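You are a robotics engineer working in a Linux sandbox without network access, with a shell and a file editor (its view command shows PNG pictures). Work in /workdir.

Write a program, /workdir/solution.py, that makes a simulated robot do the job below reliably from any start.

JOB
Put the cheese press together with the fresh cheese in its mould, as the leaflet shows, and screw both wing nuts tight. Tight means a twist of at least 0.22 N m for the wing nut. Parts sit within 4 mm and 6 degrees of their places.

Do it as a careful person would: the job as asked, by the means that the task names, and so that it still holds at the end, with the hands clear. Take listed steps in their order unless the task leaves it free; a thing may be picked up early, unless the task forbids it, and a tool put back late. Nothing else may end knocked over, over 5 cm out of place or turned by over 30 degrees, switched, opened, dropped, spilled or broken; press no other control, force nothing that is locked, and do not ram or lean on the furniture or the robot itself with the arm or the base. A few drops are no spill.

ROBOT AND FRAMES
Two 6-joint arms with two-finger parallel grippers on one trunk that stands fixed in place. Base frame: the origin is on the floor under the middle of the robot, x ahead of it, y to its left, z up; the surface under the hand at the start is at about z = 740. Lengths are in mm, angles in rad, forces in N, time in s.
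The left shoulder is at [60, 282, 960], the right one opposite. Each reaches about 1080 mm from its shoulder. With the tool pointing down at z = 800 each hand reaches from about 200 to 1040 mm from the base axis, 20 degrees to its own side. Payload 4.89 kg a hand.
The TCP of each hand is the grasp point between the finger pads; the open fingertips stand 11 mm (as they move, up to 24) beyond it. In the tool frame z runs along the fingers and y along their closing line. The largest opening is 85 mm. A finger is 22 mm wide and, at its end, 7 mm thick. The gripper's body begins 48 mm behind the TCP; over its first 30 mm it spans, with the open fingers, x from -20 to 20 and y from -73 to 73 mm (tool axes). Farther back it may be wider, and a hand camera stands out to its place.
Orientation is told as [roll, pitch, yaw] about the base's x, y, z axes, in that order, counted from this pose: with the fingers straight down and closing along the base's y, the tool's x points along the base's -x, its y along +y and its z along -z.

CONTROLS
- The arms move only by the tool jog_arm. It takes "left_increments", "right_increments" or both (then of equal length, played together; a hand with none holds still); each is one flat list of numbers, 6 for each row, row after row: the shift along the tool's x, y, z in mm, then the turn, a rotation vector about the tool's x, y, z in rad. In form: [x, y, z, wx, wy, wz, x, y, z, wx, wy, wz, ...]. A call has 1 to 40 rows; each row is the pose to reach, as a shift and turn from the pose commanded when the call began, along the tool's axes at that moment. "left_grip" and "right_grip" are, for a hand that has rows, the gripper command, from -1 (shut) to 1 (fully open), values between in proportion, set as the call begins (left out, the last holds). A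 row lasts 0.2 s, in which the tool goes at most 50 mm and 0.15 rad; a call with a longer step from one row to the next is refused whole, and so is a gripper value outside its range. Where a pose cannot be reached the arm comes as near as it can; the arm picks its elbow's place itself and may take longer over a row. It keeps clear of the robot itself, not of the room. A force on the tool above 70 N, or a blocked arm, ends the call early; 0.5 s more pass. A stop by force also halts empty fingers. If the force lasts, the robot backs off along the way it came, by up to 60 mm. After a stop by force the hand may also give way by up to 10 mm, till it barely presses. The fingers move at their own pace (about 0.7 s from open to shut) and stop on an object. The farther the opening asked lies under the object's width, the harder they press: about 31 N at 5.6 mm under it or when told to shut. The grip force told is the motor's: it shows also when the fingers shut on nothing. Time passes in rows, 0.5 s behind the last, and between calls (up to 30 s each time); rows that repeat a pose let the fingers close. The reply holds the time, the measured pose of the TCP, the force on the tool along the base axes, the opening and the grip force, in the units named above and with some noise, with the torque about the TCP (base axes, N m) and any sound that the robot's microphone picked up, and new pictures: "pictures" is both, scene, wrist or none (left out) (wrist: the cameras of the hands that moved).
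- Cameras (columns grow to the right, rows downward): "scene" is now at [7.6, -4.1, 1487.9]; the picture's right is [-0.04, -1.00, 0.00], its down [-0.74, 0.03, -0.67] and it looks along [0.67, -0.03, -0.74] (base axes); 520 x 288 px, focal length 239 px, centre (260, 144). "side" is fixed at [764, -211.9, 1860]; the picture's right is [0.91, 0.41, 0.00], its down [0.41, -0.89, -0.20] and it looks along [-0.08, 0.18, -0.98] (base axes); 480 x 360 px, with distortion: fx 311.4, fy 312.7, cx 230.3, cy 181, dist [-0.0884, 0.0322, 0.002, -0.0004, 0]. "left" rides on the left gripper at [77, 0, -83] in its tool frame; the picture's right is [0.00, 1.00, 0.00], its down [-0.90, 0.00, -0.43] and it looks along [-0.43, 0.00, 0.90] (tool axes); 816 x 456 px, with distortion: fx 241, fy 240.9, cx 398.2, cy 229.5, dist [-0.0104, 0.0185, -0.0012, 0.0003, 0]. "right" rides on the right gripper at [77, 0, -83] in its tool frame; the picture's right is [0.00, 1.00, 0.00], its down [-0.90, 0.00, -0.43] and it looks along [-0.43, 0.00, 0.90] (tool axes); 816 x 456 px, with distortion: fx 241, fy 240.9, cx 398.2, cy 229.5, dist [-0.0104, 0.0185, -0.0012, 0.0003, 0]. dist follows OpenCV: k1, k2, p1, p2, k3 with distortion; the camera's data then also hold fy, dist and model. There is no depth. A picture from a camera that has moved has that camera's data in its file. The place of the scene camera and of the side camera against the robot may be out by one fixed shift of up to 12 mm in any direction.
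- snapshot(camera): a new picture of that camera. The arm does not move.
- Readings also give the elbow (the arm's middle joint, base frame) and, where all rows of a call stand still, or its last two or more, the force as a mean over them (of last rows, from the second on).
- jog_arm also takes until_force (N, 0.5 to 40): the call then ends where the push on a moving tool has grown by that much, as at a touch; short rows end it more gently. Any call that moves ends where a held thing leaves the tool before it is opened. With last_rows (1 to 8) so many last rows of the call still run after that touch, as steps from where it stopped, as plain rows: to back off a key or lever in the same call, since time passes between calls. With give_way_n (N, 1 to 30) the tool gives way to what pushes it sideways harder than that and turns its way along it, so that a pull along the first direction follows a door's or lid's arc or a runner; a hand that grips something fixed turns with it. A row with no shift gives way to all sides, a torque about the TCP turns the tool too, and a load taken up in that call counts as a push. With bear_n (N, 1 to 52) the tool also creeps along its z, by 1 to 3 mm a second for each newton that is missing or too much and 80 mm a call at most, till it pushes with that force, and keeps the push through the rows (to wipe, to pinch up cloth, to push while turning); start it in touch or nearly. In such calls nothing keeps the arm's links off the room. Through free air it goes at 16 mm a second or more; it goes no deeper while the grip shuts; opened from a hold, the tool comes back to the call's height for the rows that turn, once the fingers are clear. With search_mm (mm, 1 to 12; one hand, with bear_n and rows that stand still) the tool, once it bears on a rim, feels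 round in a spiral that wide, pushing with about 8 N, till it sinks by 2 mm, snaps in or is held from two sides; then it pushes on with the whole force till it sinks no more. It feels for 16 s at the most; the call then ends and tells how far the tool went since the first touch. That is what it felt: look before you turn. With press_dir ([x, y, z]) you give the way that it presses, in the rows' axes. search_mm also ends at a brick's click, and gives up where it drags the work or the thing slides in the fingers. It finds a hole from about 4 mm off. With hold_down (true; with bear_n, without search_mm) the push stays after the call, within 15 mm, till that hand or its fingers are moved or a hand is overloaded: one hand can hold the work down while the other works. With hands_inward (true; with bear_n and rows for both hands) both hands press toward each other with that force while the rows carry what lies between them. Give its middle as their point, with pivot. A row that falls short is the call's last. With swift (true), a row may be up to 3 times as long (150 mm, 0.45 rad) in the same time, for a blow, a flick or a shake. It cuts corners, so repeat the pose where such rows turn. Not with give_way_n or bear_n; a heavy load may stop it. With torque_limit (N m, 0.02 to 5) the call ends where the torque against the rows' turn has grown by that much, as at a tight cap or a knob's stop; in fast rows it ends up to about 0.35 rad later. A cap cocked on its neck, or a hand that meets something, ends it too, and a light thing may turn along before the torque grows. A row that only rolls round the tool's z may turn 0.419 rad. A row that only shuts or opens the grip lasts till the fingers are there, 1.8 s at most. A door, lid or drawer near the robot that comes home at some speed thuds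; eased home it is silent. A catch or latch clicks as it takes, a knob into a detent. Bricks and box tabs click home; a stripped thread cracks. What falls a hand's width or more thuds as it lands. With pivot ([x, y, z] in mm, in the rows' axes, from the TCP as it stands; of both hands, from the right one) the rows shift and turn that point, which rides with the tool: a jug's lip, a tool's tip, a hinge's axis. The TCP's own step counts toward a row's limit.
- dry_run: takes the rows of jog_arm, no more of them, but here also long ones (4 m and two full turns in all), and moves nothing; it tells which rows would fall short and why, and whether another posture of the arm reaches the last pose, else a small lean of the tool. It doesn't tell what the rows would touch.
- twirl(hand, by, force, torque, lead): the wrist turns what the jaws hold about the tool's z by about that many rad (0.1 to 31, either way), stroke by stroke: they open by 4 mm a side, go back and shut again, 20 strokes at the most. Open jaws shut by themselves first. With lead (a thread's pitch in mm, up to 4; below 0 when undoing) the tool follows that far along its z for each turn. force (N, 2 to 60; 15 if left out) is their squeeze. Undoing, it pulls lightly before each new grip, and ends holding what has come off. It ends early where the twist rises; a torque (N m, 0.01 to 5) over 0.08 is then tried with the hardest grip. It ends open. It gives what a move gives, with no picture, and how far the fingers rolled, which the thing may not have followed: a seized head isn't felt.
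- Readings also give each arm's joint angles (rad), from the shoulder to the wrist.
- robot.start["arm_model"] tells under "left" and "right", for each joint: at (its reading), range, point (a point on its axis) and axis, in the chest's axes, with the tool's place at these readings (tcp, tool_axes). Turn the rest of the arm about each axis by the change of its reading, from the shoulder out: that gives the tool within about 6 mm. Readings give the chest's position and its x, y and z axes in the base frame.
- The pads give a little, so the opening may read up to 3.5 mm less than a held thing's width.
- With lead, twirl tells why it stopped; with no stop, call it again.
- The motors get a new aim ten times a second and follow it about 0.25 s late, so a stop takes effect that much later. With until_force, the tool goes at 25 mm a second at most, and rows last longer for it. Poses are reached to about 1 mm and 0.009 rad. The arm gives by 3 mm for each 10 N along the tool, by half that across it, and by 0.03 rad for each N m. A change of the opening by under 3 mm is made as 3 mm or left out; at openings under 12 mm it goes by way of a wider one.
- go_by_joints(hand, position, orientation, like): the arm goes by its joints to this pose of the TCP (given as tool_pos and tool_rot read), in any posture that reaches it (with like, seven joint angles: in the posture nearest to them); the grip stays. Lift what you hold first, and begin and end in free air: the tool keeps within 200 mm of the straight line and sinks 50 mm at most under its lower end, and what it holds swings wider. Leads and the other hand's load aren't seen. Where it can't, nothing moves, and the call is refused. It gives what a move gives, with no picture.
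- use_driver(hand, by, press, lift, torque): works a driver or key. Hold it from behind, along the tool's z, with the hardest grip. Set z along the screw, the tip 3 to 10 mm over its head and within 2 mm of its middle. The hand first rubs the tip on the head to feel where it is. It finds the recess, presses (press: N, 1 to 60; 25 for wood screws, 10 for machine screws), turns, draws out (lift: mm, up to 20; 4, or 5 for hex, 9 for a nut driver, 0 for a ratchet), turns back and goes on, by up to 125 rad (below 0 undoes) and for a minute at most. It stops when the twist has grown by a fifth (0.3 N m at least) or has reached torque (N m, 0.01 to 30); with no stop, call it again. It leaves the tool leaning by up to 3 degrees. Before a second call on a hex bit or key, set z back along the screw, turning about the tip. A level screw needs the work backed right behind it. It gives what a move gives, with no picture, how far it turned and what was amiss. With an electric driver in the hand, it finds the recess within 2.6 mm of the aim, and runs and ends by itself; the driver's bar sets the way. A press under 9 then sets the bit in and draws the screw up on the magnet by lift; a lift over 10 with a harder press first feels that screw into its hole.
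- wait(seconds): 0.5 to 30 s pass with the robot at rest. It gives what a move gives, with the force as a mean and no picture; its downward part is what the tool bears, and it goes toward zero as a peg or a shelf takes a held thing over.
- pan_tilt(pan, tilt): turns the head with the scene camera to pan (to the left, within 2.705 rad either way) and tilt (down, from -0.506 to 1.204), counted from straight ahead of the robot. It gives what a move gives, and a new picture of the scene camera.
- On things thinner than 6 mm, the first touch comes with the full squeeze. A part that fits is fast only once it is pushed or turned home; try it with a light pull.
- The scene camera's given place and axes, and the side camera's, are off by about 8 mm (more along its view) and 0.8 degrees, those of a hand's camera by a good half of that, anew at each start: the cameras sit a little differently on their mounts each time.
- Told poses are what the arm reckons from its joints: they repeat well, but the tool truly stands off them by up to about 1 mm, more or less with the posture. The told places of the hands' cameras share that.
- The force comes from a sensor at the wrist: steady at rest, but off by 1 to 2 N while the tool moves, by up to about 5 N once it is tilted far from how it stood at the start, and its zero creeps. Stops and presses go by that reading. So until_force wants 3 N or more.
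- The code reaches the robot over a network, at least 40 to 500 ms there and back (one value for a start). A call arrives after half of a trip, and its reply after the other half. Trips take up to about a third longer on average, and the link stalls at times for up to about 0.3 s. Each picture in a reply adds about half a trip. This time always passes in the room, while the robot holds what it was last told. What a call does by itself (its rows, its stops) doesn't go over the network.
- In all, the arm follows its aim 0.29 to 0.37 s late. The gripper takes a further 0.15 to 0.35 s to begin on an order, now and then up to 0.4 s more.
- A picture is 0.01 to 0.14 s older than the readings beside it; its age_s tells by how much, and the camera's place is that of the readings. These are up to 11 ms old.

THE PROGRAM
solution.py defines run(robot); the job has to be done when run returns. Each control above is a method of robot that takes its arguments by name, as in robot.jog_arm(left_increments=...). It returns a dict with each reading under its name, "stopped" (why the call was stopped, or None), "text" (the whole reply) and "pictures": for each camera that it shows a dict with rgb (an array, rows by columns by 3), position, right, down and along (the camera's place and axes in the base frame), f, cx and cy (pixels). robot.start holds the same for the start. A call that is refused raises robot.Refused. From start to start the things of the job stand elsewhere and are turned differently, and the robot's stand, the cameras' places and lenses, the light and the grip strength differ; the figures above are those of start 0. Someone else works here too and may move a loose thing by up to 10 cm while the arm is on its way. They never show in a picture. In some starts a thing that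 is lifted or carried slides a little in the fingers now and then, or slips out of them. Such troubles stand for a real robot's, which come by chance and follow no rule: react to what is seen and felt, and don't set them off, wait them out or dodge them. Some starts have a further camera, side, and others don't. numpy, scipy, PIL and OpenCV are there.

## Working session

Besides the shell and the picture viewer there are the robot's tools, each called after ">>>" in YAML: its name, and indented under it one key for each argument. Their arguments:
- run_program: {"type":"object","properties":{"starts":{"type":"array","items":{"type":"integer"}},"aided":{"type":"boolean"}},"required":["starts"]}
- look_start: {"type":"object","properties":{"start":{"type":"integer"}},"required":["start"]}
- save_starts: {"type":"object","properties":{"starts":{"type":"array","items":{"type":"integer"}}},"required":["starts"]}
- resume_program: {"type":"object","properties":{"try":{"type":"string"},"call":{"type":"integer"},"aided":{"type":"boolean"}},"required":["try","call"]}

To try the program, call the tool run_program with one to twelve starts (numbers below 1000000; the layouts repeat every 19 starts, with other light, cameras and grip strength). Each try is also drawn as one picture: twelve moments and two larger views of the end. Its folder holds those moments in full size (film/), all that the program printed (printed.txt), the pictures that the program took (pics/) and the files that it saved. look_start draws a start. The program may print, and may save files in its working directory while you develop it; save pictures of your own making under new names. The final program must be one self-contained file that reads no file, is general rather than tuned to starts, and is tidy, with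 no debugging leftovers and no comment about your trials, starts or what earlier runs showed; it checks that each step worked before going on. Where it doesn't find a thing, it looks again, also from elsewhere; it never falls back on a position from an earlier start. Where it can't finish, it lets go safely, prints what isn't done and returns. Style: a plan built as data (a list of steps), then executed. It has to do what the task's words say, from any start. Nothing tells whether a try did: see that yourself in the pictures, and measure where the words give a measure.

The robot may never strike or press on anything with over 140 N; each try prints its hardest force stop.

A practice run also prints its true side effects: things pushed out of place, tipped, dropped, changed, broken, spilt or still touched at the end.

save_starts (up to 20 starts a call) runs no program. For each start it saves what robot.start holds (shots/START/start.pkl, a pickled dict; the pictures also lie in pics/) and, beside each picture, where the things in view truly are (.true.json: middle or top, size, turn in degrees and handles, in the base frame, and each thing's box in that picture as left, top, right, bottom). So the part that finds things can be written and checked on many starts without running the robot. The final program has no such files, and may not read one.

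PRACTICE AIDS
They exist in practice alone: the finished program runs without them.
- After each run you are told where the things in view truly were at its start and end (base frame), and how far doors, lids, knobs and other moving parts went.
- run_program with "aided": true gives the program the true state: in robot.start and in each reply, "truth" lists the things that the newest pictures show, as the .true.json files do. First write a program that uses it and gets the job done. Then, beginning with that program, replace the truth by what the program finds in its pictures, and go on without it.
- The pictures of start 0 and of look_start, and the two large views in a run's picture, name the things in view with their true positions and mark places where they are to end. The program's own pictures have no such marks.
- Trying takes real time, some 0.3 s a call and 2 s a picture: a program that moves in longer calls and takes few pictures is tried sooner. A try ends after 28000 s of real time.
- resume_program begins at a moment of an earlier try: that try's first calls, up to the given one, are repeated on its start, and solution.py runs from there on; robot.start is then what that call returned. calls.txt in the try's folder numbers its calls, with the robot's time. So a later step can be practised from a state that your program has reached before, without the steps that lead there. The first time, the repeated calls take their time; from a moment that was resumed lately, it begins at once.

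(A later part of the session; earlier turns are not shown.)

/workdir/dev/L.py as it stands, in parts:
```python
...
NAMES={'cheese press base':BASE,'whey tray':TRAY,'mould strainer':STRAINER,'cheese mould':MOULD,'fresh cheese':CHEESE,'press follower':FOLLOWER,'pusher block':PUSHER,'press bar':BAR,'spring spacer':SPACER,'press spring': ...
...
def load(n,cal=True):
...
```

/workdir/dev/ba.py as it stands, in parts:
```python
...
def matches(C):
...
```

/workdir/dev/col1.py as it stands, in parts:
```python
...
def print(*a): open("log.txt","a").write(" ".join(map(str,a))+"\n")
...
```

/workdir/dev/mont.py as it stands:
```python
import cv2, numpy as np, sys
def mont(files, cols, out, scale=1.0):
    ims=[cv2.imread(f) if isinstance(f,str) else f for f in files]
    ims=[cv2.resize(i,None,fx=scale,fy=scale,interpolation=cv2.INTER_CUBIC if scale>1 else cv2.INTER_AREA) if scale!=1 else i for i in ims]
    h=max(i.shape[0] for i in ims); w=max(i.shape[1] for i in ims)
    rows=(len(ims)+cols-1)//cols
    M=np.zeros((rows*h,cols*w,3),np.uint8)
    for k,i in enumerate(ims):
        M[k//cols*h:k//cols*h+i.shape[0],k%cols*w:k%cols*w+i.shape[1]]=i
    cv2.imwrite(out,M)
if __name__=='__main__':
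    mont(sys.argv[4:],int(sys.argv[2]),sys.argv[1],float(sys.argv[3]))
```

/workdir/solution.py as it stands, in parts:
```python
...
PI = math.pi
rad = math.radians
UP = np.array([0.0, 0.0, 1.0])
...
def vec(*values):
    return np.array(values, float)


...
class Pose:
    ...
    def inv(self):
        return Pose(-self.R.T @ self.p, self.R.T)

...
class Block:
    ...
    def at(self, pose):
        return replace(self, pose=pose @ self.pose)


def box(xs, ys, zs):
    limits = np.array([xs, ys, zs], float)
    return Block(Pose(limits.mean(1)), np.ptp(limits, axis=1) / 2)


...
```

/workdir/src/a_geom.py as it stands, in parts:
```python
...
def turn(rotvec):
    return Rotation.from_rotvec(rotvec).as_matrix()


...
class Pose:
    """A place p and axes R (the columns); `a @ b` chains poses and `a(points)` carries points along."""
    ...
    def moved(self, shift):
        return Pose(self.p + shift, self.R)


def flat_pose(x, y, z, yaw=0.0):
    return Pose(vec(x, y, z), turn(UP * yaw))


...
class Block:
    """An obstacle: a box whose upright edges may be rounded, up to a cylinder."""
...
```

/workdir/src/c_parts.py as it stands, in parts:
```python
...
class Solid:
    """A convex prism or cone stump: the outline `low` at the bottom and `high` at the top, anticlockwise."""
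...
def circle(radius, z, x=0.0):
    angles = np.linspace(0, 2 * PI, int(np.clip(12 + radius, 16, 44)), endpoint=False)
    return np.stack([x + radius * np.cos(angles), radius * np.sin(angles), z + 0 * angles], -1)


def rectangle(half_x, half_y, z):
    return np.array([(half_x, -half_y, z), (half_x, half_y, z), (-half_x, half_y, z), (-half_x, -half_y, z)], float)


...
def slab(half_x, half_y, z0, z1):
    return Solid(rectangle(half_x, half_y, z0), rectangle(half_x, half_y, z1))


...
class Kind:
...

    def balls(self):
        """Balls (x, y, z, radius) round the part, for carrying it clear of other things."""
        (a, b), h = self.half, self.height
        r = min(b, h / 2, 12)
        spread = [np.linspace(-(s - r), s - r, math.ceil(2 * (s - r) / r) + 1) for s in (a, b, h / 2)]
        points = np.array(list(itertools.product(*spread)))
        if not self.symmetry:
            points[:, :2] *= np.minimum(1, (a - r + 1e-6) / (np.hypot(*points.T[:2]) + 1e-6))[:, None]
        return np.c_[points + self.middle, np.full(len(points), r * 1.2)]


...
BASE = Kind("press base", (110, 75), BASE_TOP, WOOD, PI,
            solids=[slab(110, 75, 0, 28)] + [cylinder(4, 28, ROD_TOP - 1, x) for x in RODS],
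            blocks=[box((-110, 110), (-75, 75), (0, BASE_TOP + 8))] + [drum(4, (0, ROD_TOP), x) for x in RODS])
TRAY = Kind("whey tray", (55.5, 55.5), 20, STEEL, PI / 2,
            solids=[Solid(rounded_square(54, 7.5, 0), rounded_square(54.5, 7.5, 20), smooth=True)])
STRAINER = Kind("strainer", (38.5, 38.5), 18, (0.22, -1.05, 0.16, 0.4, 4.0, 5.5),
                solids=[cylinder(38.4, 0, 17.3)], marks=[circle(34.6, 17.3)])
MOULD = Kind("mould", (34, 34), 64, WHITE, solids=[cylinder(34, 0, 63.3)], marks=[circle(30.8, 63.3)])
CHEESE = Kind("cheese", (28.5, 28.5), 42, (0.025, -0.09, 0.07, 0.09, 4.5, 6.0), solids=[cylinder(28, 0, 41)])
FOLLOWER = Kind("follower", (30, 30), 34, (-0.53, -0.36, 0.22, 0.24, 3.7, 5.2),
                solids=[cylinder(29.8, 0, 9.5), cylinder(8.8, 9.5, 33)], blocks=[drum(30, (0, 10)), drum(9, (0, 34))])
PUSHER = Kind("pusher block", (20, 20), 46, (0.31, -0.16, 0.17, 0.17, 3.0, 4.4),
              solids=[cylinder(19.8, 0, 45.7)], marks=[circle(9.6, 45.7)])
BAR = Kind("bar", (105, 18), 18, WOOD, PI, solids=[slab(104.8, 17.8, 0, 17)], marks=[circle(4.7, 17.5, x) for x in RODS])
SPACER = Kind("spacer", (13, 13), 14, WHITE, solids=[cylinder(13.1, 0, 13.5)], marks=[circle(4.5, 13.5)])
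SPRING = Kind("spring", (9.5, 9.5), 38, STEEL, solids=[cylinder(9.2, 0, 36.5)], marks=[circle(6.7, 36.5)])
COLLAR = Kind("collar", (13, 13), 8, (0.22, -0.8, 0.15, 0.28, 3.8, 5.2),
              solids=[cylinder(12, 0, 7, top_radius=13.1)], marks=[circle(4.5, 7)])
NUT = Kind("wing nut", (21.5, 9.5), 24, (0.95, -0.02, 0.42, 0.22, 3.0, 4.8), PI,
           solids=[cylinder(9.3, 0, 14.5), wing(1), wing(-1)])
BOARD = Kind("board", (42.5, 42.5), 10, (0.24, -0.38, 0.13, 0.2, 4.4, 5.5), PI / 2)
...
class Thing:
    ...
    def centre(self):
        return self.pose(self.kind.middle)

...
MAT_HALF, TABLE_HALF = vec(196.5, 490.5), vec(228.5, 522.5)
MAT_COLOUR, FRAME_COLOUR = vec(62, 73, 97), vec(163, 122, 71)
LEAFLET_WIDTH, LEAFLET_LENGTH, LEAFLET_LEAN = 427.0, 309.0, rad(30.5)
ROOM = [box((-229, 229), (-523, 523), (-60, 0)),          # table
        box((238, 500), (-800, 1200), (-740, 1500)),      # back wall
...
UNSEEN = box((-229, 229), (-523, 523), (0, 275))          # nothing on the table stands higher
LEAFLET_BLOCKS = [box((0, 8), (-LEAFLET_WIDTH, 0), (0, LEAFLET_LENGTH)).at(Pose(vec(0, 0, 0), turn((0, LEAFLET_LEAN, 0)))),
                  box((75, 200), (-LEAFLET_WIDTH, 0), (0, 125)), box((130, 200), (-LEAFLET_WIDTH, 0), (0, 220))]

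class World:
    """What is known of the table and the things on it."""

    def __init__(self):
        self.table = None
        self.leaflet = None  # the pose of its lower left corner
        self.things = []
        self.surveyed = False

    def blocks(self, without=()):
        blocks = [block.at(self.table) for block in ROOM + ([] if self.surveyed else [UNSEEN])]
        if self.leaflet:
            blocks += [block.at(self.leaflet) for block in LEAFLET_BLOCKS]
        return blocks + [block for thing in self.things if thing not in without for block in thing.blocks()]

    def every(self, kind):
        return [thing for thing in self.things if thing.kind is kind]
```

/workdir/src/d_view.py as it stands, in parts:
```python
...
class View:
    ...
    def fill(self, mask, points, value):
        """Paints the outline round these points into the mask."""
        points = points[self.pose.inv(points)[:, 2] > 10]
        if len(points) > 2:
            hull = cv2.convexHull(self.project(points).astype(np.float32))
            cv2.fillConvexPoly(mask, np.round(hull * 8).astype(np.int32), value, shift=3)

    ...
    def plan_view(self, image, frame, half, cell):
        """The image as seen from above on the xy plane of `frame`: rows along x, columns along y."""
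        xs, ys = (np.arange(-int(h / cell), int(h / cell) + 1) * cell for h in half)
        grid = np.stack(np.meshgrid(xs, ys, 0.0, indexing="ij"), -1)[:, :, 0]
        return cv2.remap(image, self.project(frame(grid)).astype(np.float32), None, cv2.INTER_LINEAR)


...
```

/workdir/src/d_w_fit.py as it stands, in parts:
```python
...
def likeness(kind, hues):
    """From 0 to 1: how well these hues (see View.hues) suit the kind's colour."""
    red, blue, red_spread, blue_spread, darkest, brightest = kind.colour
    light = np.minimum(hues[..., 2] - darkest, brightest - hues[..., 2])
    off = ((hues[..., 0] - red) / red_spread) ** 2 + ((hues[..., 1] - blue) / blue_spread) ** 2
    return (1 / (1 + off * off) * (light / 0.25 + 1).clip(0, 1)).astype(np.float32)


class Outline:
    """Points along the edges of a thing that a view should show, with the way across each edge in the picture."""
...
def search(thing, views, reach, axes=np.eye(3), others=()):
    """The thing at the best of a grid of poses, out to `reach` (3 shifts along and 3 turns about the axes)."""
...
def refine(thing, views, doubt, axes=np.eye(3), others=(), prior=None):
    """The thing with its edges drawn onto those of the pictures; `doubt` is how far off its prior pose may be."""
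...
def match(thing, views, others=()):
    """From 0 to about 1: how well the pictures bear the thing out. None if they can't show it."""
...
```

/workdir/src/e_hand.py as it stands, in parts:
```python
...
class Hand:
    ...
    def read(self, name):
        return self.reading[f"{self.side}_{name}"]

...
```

View /workdir/v/a.png

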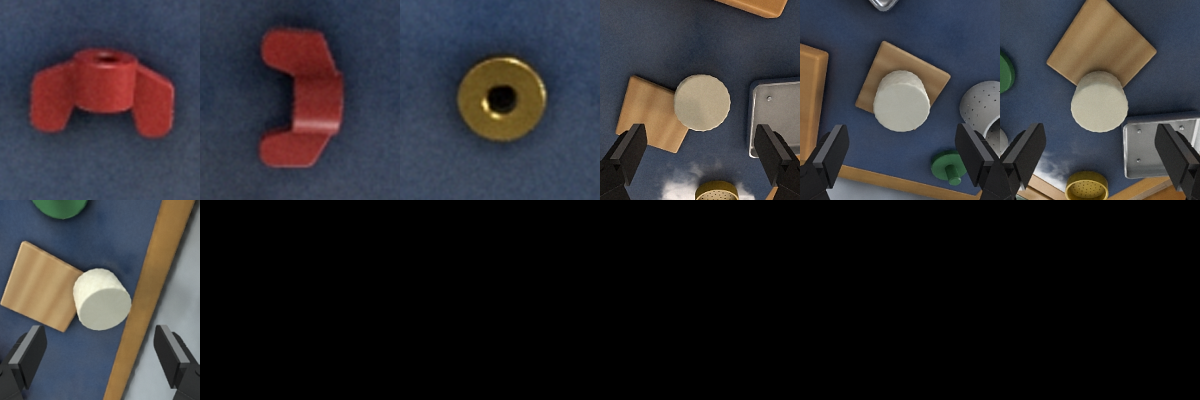

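```bash
cd /workdir; python - <<'EOF'
s=open('/workdir/src/c_parts.py').read()
s=s.replace('''    def balls(self):''','''    def resting(self, pitch, under=0.0):
        """Its pose when it rests pitched by so much, its middle over the origin."""
        R = turn((0, pitch, 0)) @ turn(UP * PI / 2 * (self is NUT))
        low = min(((solid.corners - self.middle) @ R[2]).min() for solid in self.solids)
        return Pose(UP * (under - low) - R @ self.middle, R)

    def balls(self):''')
s=s.replace('''LEAFLET_WIDTH, LEAFLET_LENGTH, LEAFLET_LEAN = 427.0, 309.0, rad(30.5)
''','''MAT = Kind("mat", MAT_HALF, 0, (-0.17, 0.27, 0.13, 0.13, 3.7, 4.8), PI, solids=[slab(*MAT_HALF, -0.1, 0)])
SHEET = Pose(vec(0, 0, 0), turn((0, rad(30.5), 0))) @ Pose(vec(1, 0, 154.5))
LEAFLET = Kind("leaflet", (80, 213.5), 266, (0.02, -0.03, 0.1, 0.1, 4.4, 6.0), 2 * PI,
               solids=[Solid(*(SHEET(rectangle(1, 213.5, z)) for z in (-154.5, 154.5)))],
               blocks=[Block(SHEET, vec(1, 213.5, 154.5)), box((75, 200), (-214, 214), (0, 125)),
                       box((130, 200), (-214, 214), (0, 220))])
''')
a=s.index("LEAFLET_BLOCKS = ["); b=s.index("class World")
s=s[:a]+"\n\n"+s[b:]
s=s.replace('''        self.leaflet = None  # the pose of its lower left corner
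''','').replace('''        if self.leaflet:
            blocks += [block.at(self.leaflet) for block in LEAFLET_BLOCKS]
''','')
open('/workdir/src/c_parts.py','w').write(s)
EOF
cat > src/d_x_find.py <<'EOF'


# ---------------------------------------------------------------- finding things on the table

SURE = 0.42  # the least match that counts as seen
ON_TABLE = (1, 1, 0, 0, 0, 1)


def rests(kind, tipped):
    """The ways a thing may rest (pitch, height of what is under it); with `tipped`, also those after a fall."""
    ways = [(0, 0)]
    if kind is CHEESE:
        ways += [(0, BOARD.height), (rad(18), 0)]
    if kind is NUT or tipped and kind in (MOULD, CHEESE, PUSHER, SPACER, SPRING, COLLAR):
        ways += [(PI / 2, 0)]
    return ways


def best_views(thing, views, others, count=4):
    """The views that show the most of the thing."""
    if len(views) <= count:
        return views
    shown = [len(Outline(thing, view, others, 4.0).points) for view in views]
    return [views[i] for i in np.argsort(shown)[::-1][:count]]


def settle(thing, views, others=(), reach=7.0):
    """A thing at rest, fitted to the views from a pose that is about right; and how well it then matches."""
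    kind, lying = thing.kind, thing.pose.lean > 0.15
    views = best_views(thing, views, others)
    spin = min(0.2, 1.2 * reach / kind.radius) if kind.symmetry or lying else 0
    doubt, axes = vec(reach, reach, 0, 0, 0, spin), np.eye(3)
    thing = search(thing, views, doubt, others=others)
    if kind is CHEESE and lying and len(views) > 1:
        doubt[2:5] = 2, 0.1, 0.1
    if kind is NUT and lying:
        axes = turn(UP * math.atan2(*thing.pose.R[1::-1, 2]))
        doubt[3] = 0.25
    thing = refine(thing, views, doubt, axes, others)
    return thing, match(thing, views, others) or 0.0


def colour_map(kind, views, world, frame, half, cell):
    """From -1 to 1 for each cell of a level plane: whether it has the kind's colour, where nothing known explains it."""
    total = weight = 0
    for view in views:
        ground = MAT_HALF - 2 if kind in (BASE, BAR, BOARD) else TABLE_HALF + 5
        usable = np.zeros_like(view.unhidden)
        for y in np.arange(-0.9, 1, 0.2):
            view.fill(usable, world.table(rectangle(ground[0], ground[1] / 10, 0) + (0, y * ground[1], 0)), 1)
        for thing in world.things:
            for solid in thing.kind.solids:
                view.fill(usable, thing.pose(solid.corners), 0)
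        usable = cv2.erode(usable & view.unhidden, np.ones((3, 3), np.uint8)).astype(np.float32)
        seen = view.plan_view(cv2.merge([usable * (2 * likeness(kind, view.hues) - 1), usable]), frame, half, cell)
        xs, ys = ((np.arange(n) - n // 2) * cell - eye for n, eye in zip(seen.shape, frame.inv(view.pose.p)))
        nearness = (500.0 ** 2 / (xs[:, None] ** 2 + ys ** 2 + frame.inv(view.pose.p)[2] ** 2)) ** 2
        total, weight = total + seen[..., 0] * nearness, weight + seen[..., 1] * nearness
    return (total / (weight + 0.15)).astype(np.float32)


def footprint(kind, pose, cell):
    """A filter that answers to the kind's outline, seen from above, amid other colours."""
    size = int((kind.radius + kind.height / 2 + 14) / cell)
    inside = np.zeros((2 * size + 1,) * 2, np.uint8)
    for solid in kind.solids:
        cv2.fillConvexPoly(inside, cv2.convexHull(np.round(pose(solid.corners)[:, 1::-1] / cell + size).astype(np.int32)), 1)
    away = cv2.distanceTransform(1 - inside, cv2.DIST_L2, 3) * cell
    around = (away > 3) & (away < 13)
    return (inside / inside.sum() - 0.6 * around / around.sum()).astype(np.float32)


def detect(kind, views, world, count=1, tipped=False, near=None):
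    """Up to `count` things of the kind that the views show and the world doesn't hold yet; `near` narrows the search."""
    cell = 4.0 if kind.radius > 50 else 2.0
    frame, half = world.table, TABLE_HALF + 20
    if near is not None:
        frame, half = Pose(vec(*near[:2], frame.p[2]), frame.R), vec(150, 150) + kind.radius
    guesses = []
    for pitch, under in rests(kind, tipped):
        rest = kind.resting(pitch, under)
        colours = colour_map(kind, views, world, frame.moved(rest(kind.middle)), half, cell)
        period = 2 * PI if pitch else kind.symmetry
        for yaw in np.arange(0, period or 1e-3, min(0.52, 9 / kind.radius) if kind is not CHEESE else 0.79):
            pose = flat_pose(0, 0, 0, yaw) @ rest
            score = cv2.filter2D(colours, -1, footprint(kind, pose, cell), borderType=cv2.BORDER_CONSTANT)
            for _ in range(count + 2):
                _, top, _, (j, i) = cv2.minMaxLoc(score)
                cv2.circle(score, (j, i), int(max(20, kind.half[1]) / cell), -1, -1)
                guesses.append((top, frame @ pose.moved(vec(i - score.shape[0] // 2, j - score.shape[1] // 2, 0) * cell)))
    guesses = sorted((guess for guess in guesses if guess[0] > 0.1), key=lambda guess: -guess[0])
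    tried = []
    for _, pose in guesses:
        guess = Thing(kind, pose)
        rivals = sum(np.linalg.norm(guess.centre - thing.centre) < 25 for thing, _ in tried)
        if rivals < (12 if kind is CHEESE else 7) and len(tried) < 16 + 10 * count:
            tried.append(settle(guess, views, world.things))
    found = []
    for thing, quality in sorted(tried, key=lambda pair: -pair[1]):
        thing.quality = quality
        if quality > SURE and all(np.linalg.norm(thing.centre - other.centre) > 1.2 * kind.half[1] + 6 for other in found):
            found.append(thing)
    return found[:count + EXTRA]
EXTRA = 0


def fit_table(views, table):
    mat = search(Thing(MAT, table), views, vec(24, 24, 0, 0, 0, 0.03))
    return refine(mat, views, vec(20, 20, 3, 0, 0, 0.03)).pose


def find_leaflet(views, table):
    """The leaflet leans toward the back wall, somewhere over the table's right half."""
    guesses = (Thing(LEAFLET, table @ flat_pose(x, y, 0)) for x in range(-70, 91, 40) for y in (-315, -275))
    fits = [settle(search(guess, best_views(guess, views, ()), vec(22, 22, 0, 0, 0, 0.05)), views) for guess in guesses]
    return max(fits, key=lambda pair: pair[1])
EOF
cd dev; cat > d1.py <<'EOF'
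from L import *
EXTRA=1
ORDER=[(BASE,1),(TRAY,1),(MOULD,1),(CHEESE,1),(BAR,1),(BOARD,1),(STRAINER,1),(FOLLOWER,1),(PUSHER,1),(NUT,2),(SPACER,2),(SPRING,2),(COLLAR,2)]
for n in map(int,sys.argv[1:]):
    st,cams,V=load(n); S=[v for v in V if v.tag=='survey']; t0=time.time()
    W=World(); W.table=fit_table(S,st['table']); lf,q=find_leaflet(S,W.table); W.things.append(lf)
    line=f'{n} table {W.table.p.round(1)} {math.degrees(W.table.yaw):.2f} leaf {W.table.inv(lf.pose.p)[:2].round()} {math.degrees(lf.pose.yaw):.1f} q{q:.2f} t{time.time()-t0:.0f}|'
    T={(t['name'],tuple(t['centre'])):t for v in S for t in v.truth}.values()
    for k,c in ORDER:
        f=detect(k,S,W,c); W.things+=f[:c]; line+=f' {k.name[:4]}'
        if len(f)<c: line+=' MISSING'
        for i,t in enumerate(f):
            e=min([np.linalg.norm(t.centre[:2+(k is CHEESE)]-x['centre'][:2+(k is CHEESE)]) for x in T if NAMES[x['name']] is k] or [0])
            line+=f' {t.quality:.2f}'+('(x)' if i>=c else f'[{e:.0f}!]' if e>3 else '')
            if k is CHEESE and i==0: line+=f'^{math.degrees(t.pose.lean):.0f}'
    print(line,f'{time.time()-t0:.0f}s',flush=True)
    pickle.dump((W.table.p,W.table.R,[(t.kind.name,t.pose.p,t.pose.R) for t in W.things]),open(f'world{n}.pkl','wb'))
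EOF
export OMP_NUM_THREADS=1; (python d1.py 19 20 21 23 24 25 & python d1.py 26 28 32 33 36; wait)
```

```text
Traceback (most recent call last):
  File "/workdir/dev/d1.py", line 10, in <module>
    f=detect(k,S,W,c); W.things+=f[:c]; line+=f' {k.name[:4]}'
  File "/workdir/src/d_x_find.py", line 82, in detect
    colours = colour_map(kind, views, world, frame.moved(rest(kind.middle)), half, cell)
  File "/workdir/src/d_x_find.py", line 56, in colour_map
    xs, ys = ((np.arange(n) - n // 2) * cell - eye for n, eye in zip(seen.shape, frame.inv(view.pose.p)))
    ^^^^^^
ValueError: too many values to unpack (expected 2)
Traceback (most recent call last):
  File "/workdir/dev/d1.py", line 10, in <module>
    f=detect(k,S,W,c); W.things+=f[:c]; line+=f' {k.name[:4]}'
  File "/workdir/src/d_x_find.py", line 82, in detect
    colours = colour_map(kind, views, world, frame.moved(rest(kind.middle)), half, cell)
  File "/workdir/src/d_x_find.py", line 56, in colour_map
    xs, ys = ((np.arange(n) - n // 2) * cell - eye for n, eye in zip(seen.shape, frame.inv(view.pose.p)))
    ^^^^^^
ValueError: too many values to unpack (expected 2)
```

```bash
cd /workdir/dev; sed -i 's|in zip(seen.shape, frame|in zip(seen.shape[:2], frame|' ../src/d_x_find.py; export OMP_NUM_THREADS=1; (python d1.py 19 20 21 23 24 25 & python d1.py 26 28 32 33 36; wait) 2>&1 | tail -20
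```

```text
26 table [ 660.1 -215.5  738.1] -0.13 leaf [  29. -301.] 0.0 q0.87 t1| pres 0.43 whey 0.98 moul MISSING chee 1.11^1 bar 0.75 boar 0.79 stra 0.89 foll 0.50 push 0.61 wing 0.65 0.56 spac 1.03 0.97 spri 0.74 0.56 coll 0.89 0.86 12s
19 table [659.5 -12.9 739.6] -0.06 leaf [  28. -305.] -0.0 q0.91 t1| pres 0.44 whey 0.93 moul MISSING chee 1.08^16 bar 0.82 boar 0.76 stra 0.93 foll 0.65 push 0.61 wing 0.62 0.62 spac 1.09 1.04 spri 0.75 0.71 coll 0.81 0.81 12s
28 table [ 710.1 -162.9  740. ] -0.06 leaf [  18. -316.] -0.2 q0.94 t1| pres 0.50 whey 0.95 moul MISSING chee 1.07^3 bar 0.97 boar 0.89 stra 0.95 foll 0.61 push 0.66 wing 0.71 0.62 spac 1.00 0.88 spri 0.66 0.57 coll 0.87 0.87 12s
20 table [ 658.9 -115.2  737.6] 0.02 leaf [  33. -287.] -0.7 q0.90 t1| pres 0.54 whey 0.86 moul MISSING chee 1.11^0 bar 0.99 boar 0.81 stra 1.03 foll 0.61 push 0.64 wing 0.67 0.58 spac 1.02 0.95 spri 0.91 0.73 coll 0.88 0.83 12s
21 table [709.3 -65.5 739.9] -0.01 leaf [  29. -288.] 0.2 q0.98 t1| pres 0.49 whey 1.10 moul MISSING chee 1.12^19 bar 0.67 boar 0.86 stra 0.82 foll 0.56 push 0.60 wing 0.69 0.61 spac 1.00 0.96 spri 0.77 0.73 coll 0.90 0.88 11s
32 table [658.7 -42.1 739.4] -0.03 leaf [  38. -284.] 1.2 q0.96 t1| pres 0.46 whey 1.11 moul MISSING chee 1.08^21 bar 0.75 boar 0.99 stra 0.84 foll 0.68 push 0.68 wing 0.71 0.59 spac 1.11 1.09 spri 0.74 0.74 coll 0.92 0.90 11s
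23 table [659.4 -14.5 740.4] -0.06 leaf [  25. -309.] 0.0 q0.99 t1| pres 0.54 whey 1.08 moul MISSING chee 1.07^0 bar 1.07 boar 1.12 stra 0.96 foll 0.55 push 0.62 wing 0.68 0.54 spac 1.09 1.01 spri 0.80 0.47 coll 0.89 0.55 11s
33 table [659.1 -15.3 739.3] 0.04 leaf [  37. -318.] -0.1 q1.00 t1| pres 0.49 whey 0.78 moul MISSING chee 1.12^0 bar 0.97 boar 0.77 stra 0.89 foll 0.60 push 0.63 wing 0.63 0.58 spac 1.06 0.98 spri 0.80 0.71 coll 0.85 0.50 12s
24 table [ 659.3 -113.3  739.1] 0.02 leaf [  34. -292.] 0.2 q1.03 t1| pres 0.49 whey 1.12 moul MISSING chee 1.09^3 bar 0.91 boar 1.04 stra 0.91 foll 0.66 push 0.60 wing 0.71 0.63 spac 1.08 1.05 spri 0.64 0.63 coll 0.92 0.91 11s
36 table [659.7 -14.1 740.7] 0.07 leaf [ -33. -319.] 0.0 q0.86 t1| pres 0.49 whey 0.89 moul MISSING chee 1.07^0 bar 0.74 boar 0.79 stra 0.91 foll 0.57 push 0.77 wing 0.68 0.62 spac 1.03 0.98 spri 0.83 0.69 coll 0.89 0.83 11s
25 table [709.9 -66.5 740.3] -0.16 leaf [   6. -317.] 1.2 q0.85 t1| pres 0.47 whey 1.09 moul MISSING chee 1.09[3!]^0 bar 0.66 boar 0.83 stra 0.90 foll 0.71 push 0.68 wing 0.65 0.63 spac 1.01 0.94 spri MISSING 0.66 coll 0.90 0.85 11s
```

```bash
cd /workdir; ls; ls src dev runs; wc -l src/*
```

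```text
__pycache__
dev
pics
runs
shots
show.py
solution.py
src
start0
v
dev:
L.py
ba.py
c1.py
c2.py
c3.py
cal0.pkl
cals.pkl
camu.py
col1.py
d1.py
e1.py
e10.py
e11.py
e2.py
e3.py
e4.py
e5.py
e6.py
e7.py
e8.py
e9.py
f1.py
f2.py
fake.py
lib0.py
lib1.py
m1.py
m2.py
m3.py
mk.sh
mont.py
plot.py
t1.py
t2.py
t3.py
tables.pkl
tr.py
v1.py
world19.pkl
world20.pkl
world21.pkl
world23.pkl
world24.pkl
world25.pkl
world26.pkl
world28.pkl
world32.pkl
world33.pkl
world36.pkl

runs:
002_start0
003_start0
004_start0
005_start0
006_start0
007_start0
008_start0
009_start0
010_start0
011_start0
012_start0
013_start0
014_start0
015_start0
016_start0
017_start0
018_start0
019_start20
019_start21
019_start24
019_start26
020_start19
020_start23
020_start25
020_start28
020_start32
020_start33
020_start36

src:
a_geom.py
b_arm.py
c_parts.py
d_view.py
d_w_fit.py
d_x_find.py
e_hand.py
  152 src/a_geom.py
   71 src/b_arm.py
  175 src/c_parts.py
  172 src/d_view.py
  133 src/d_w_fit.py
  116 src/d_x_find.py
  157 src/e_hand.py
  976 total
```

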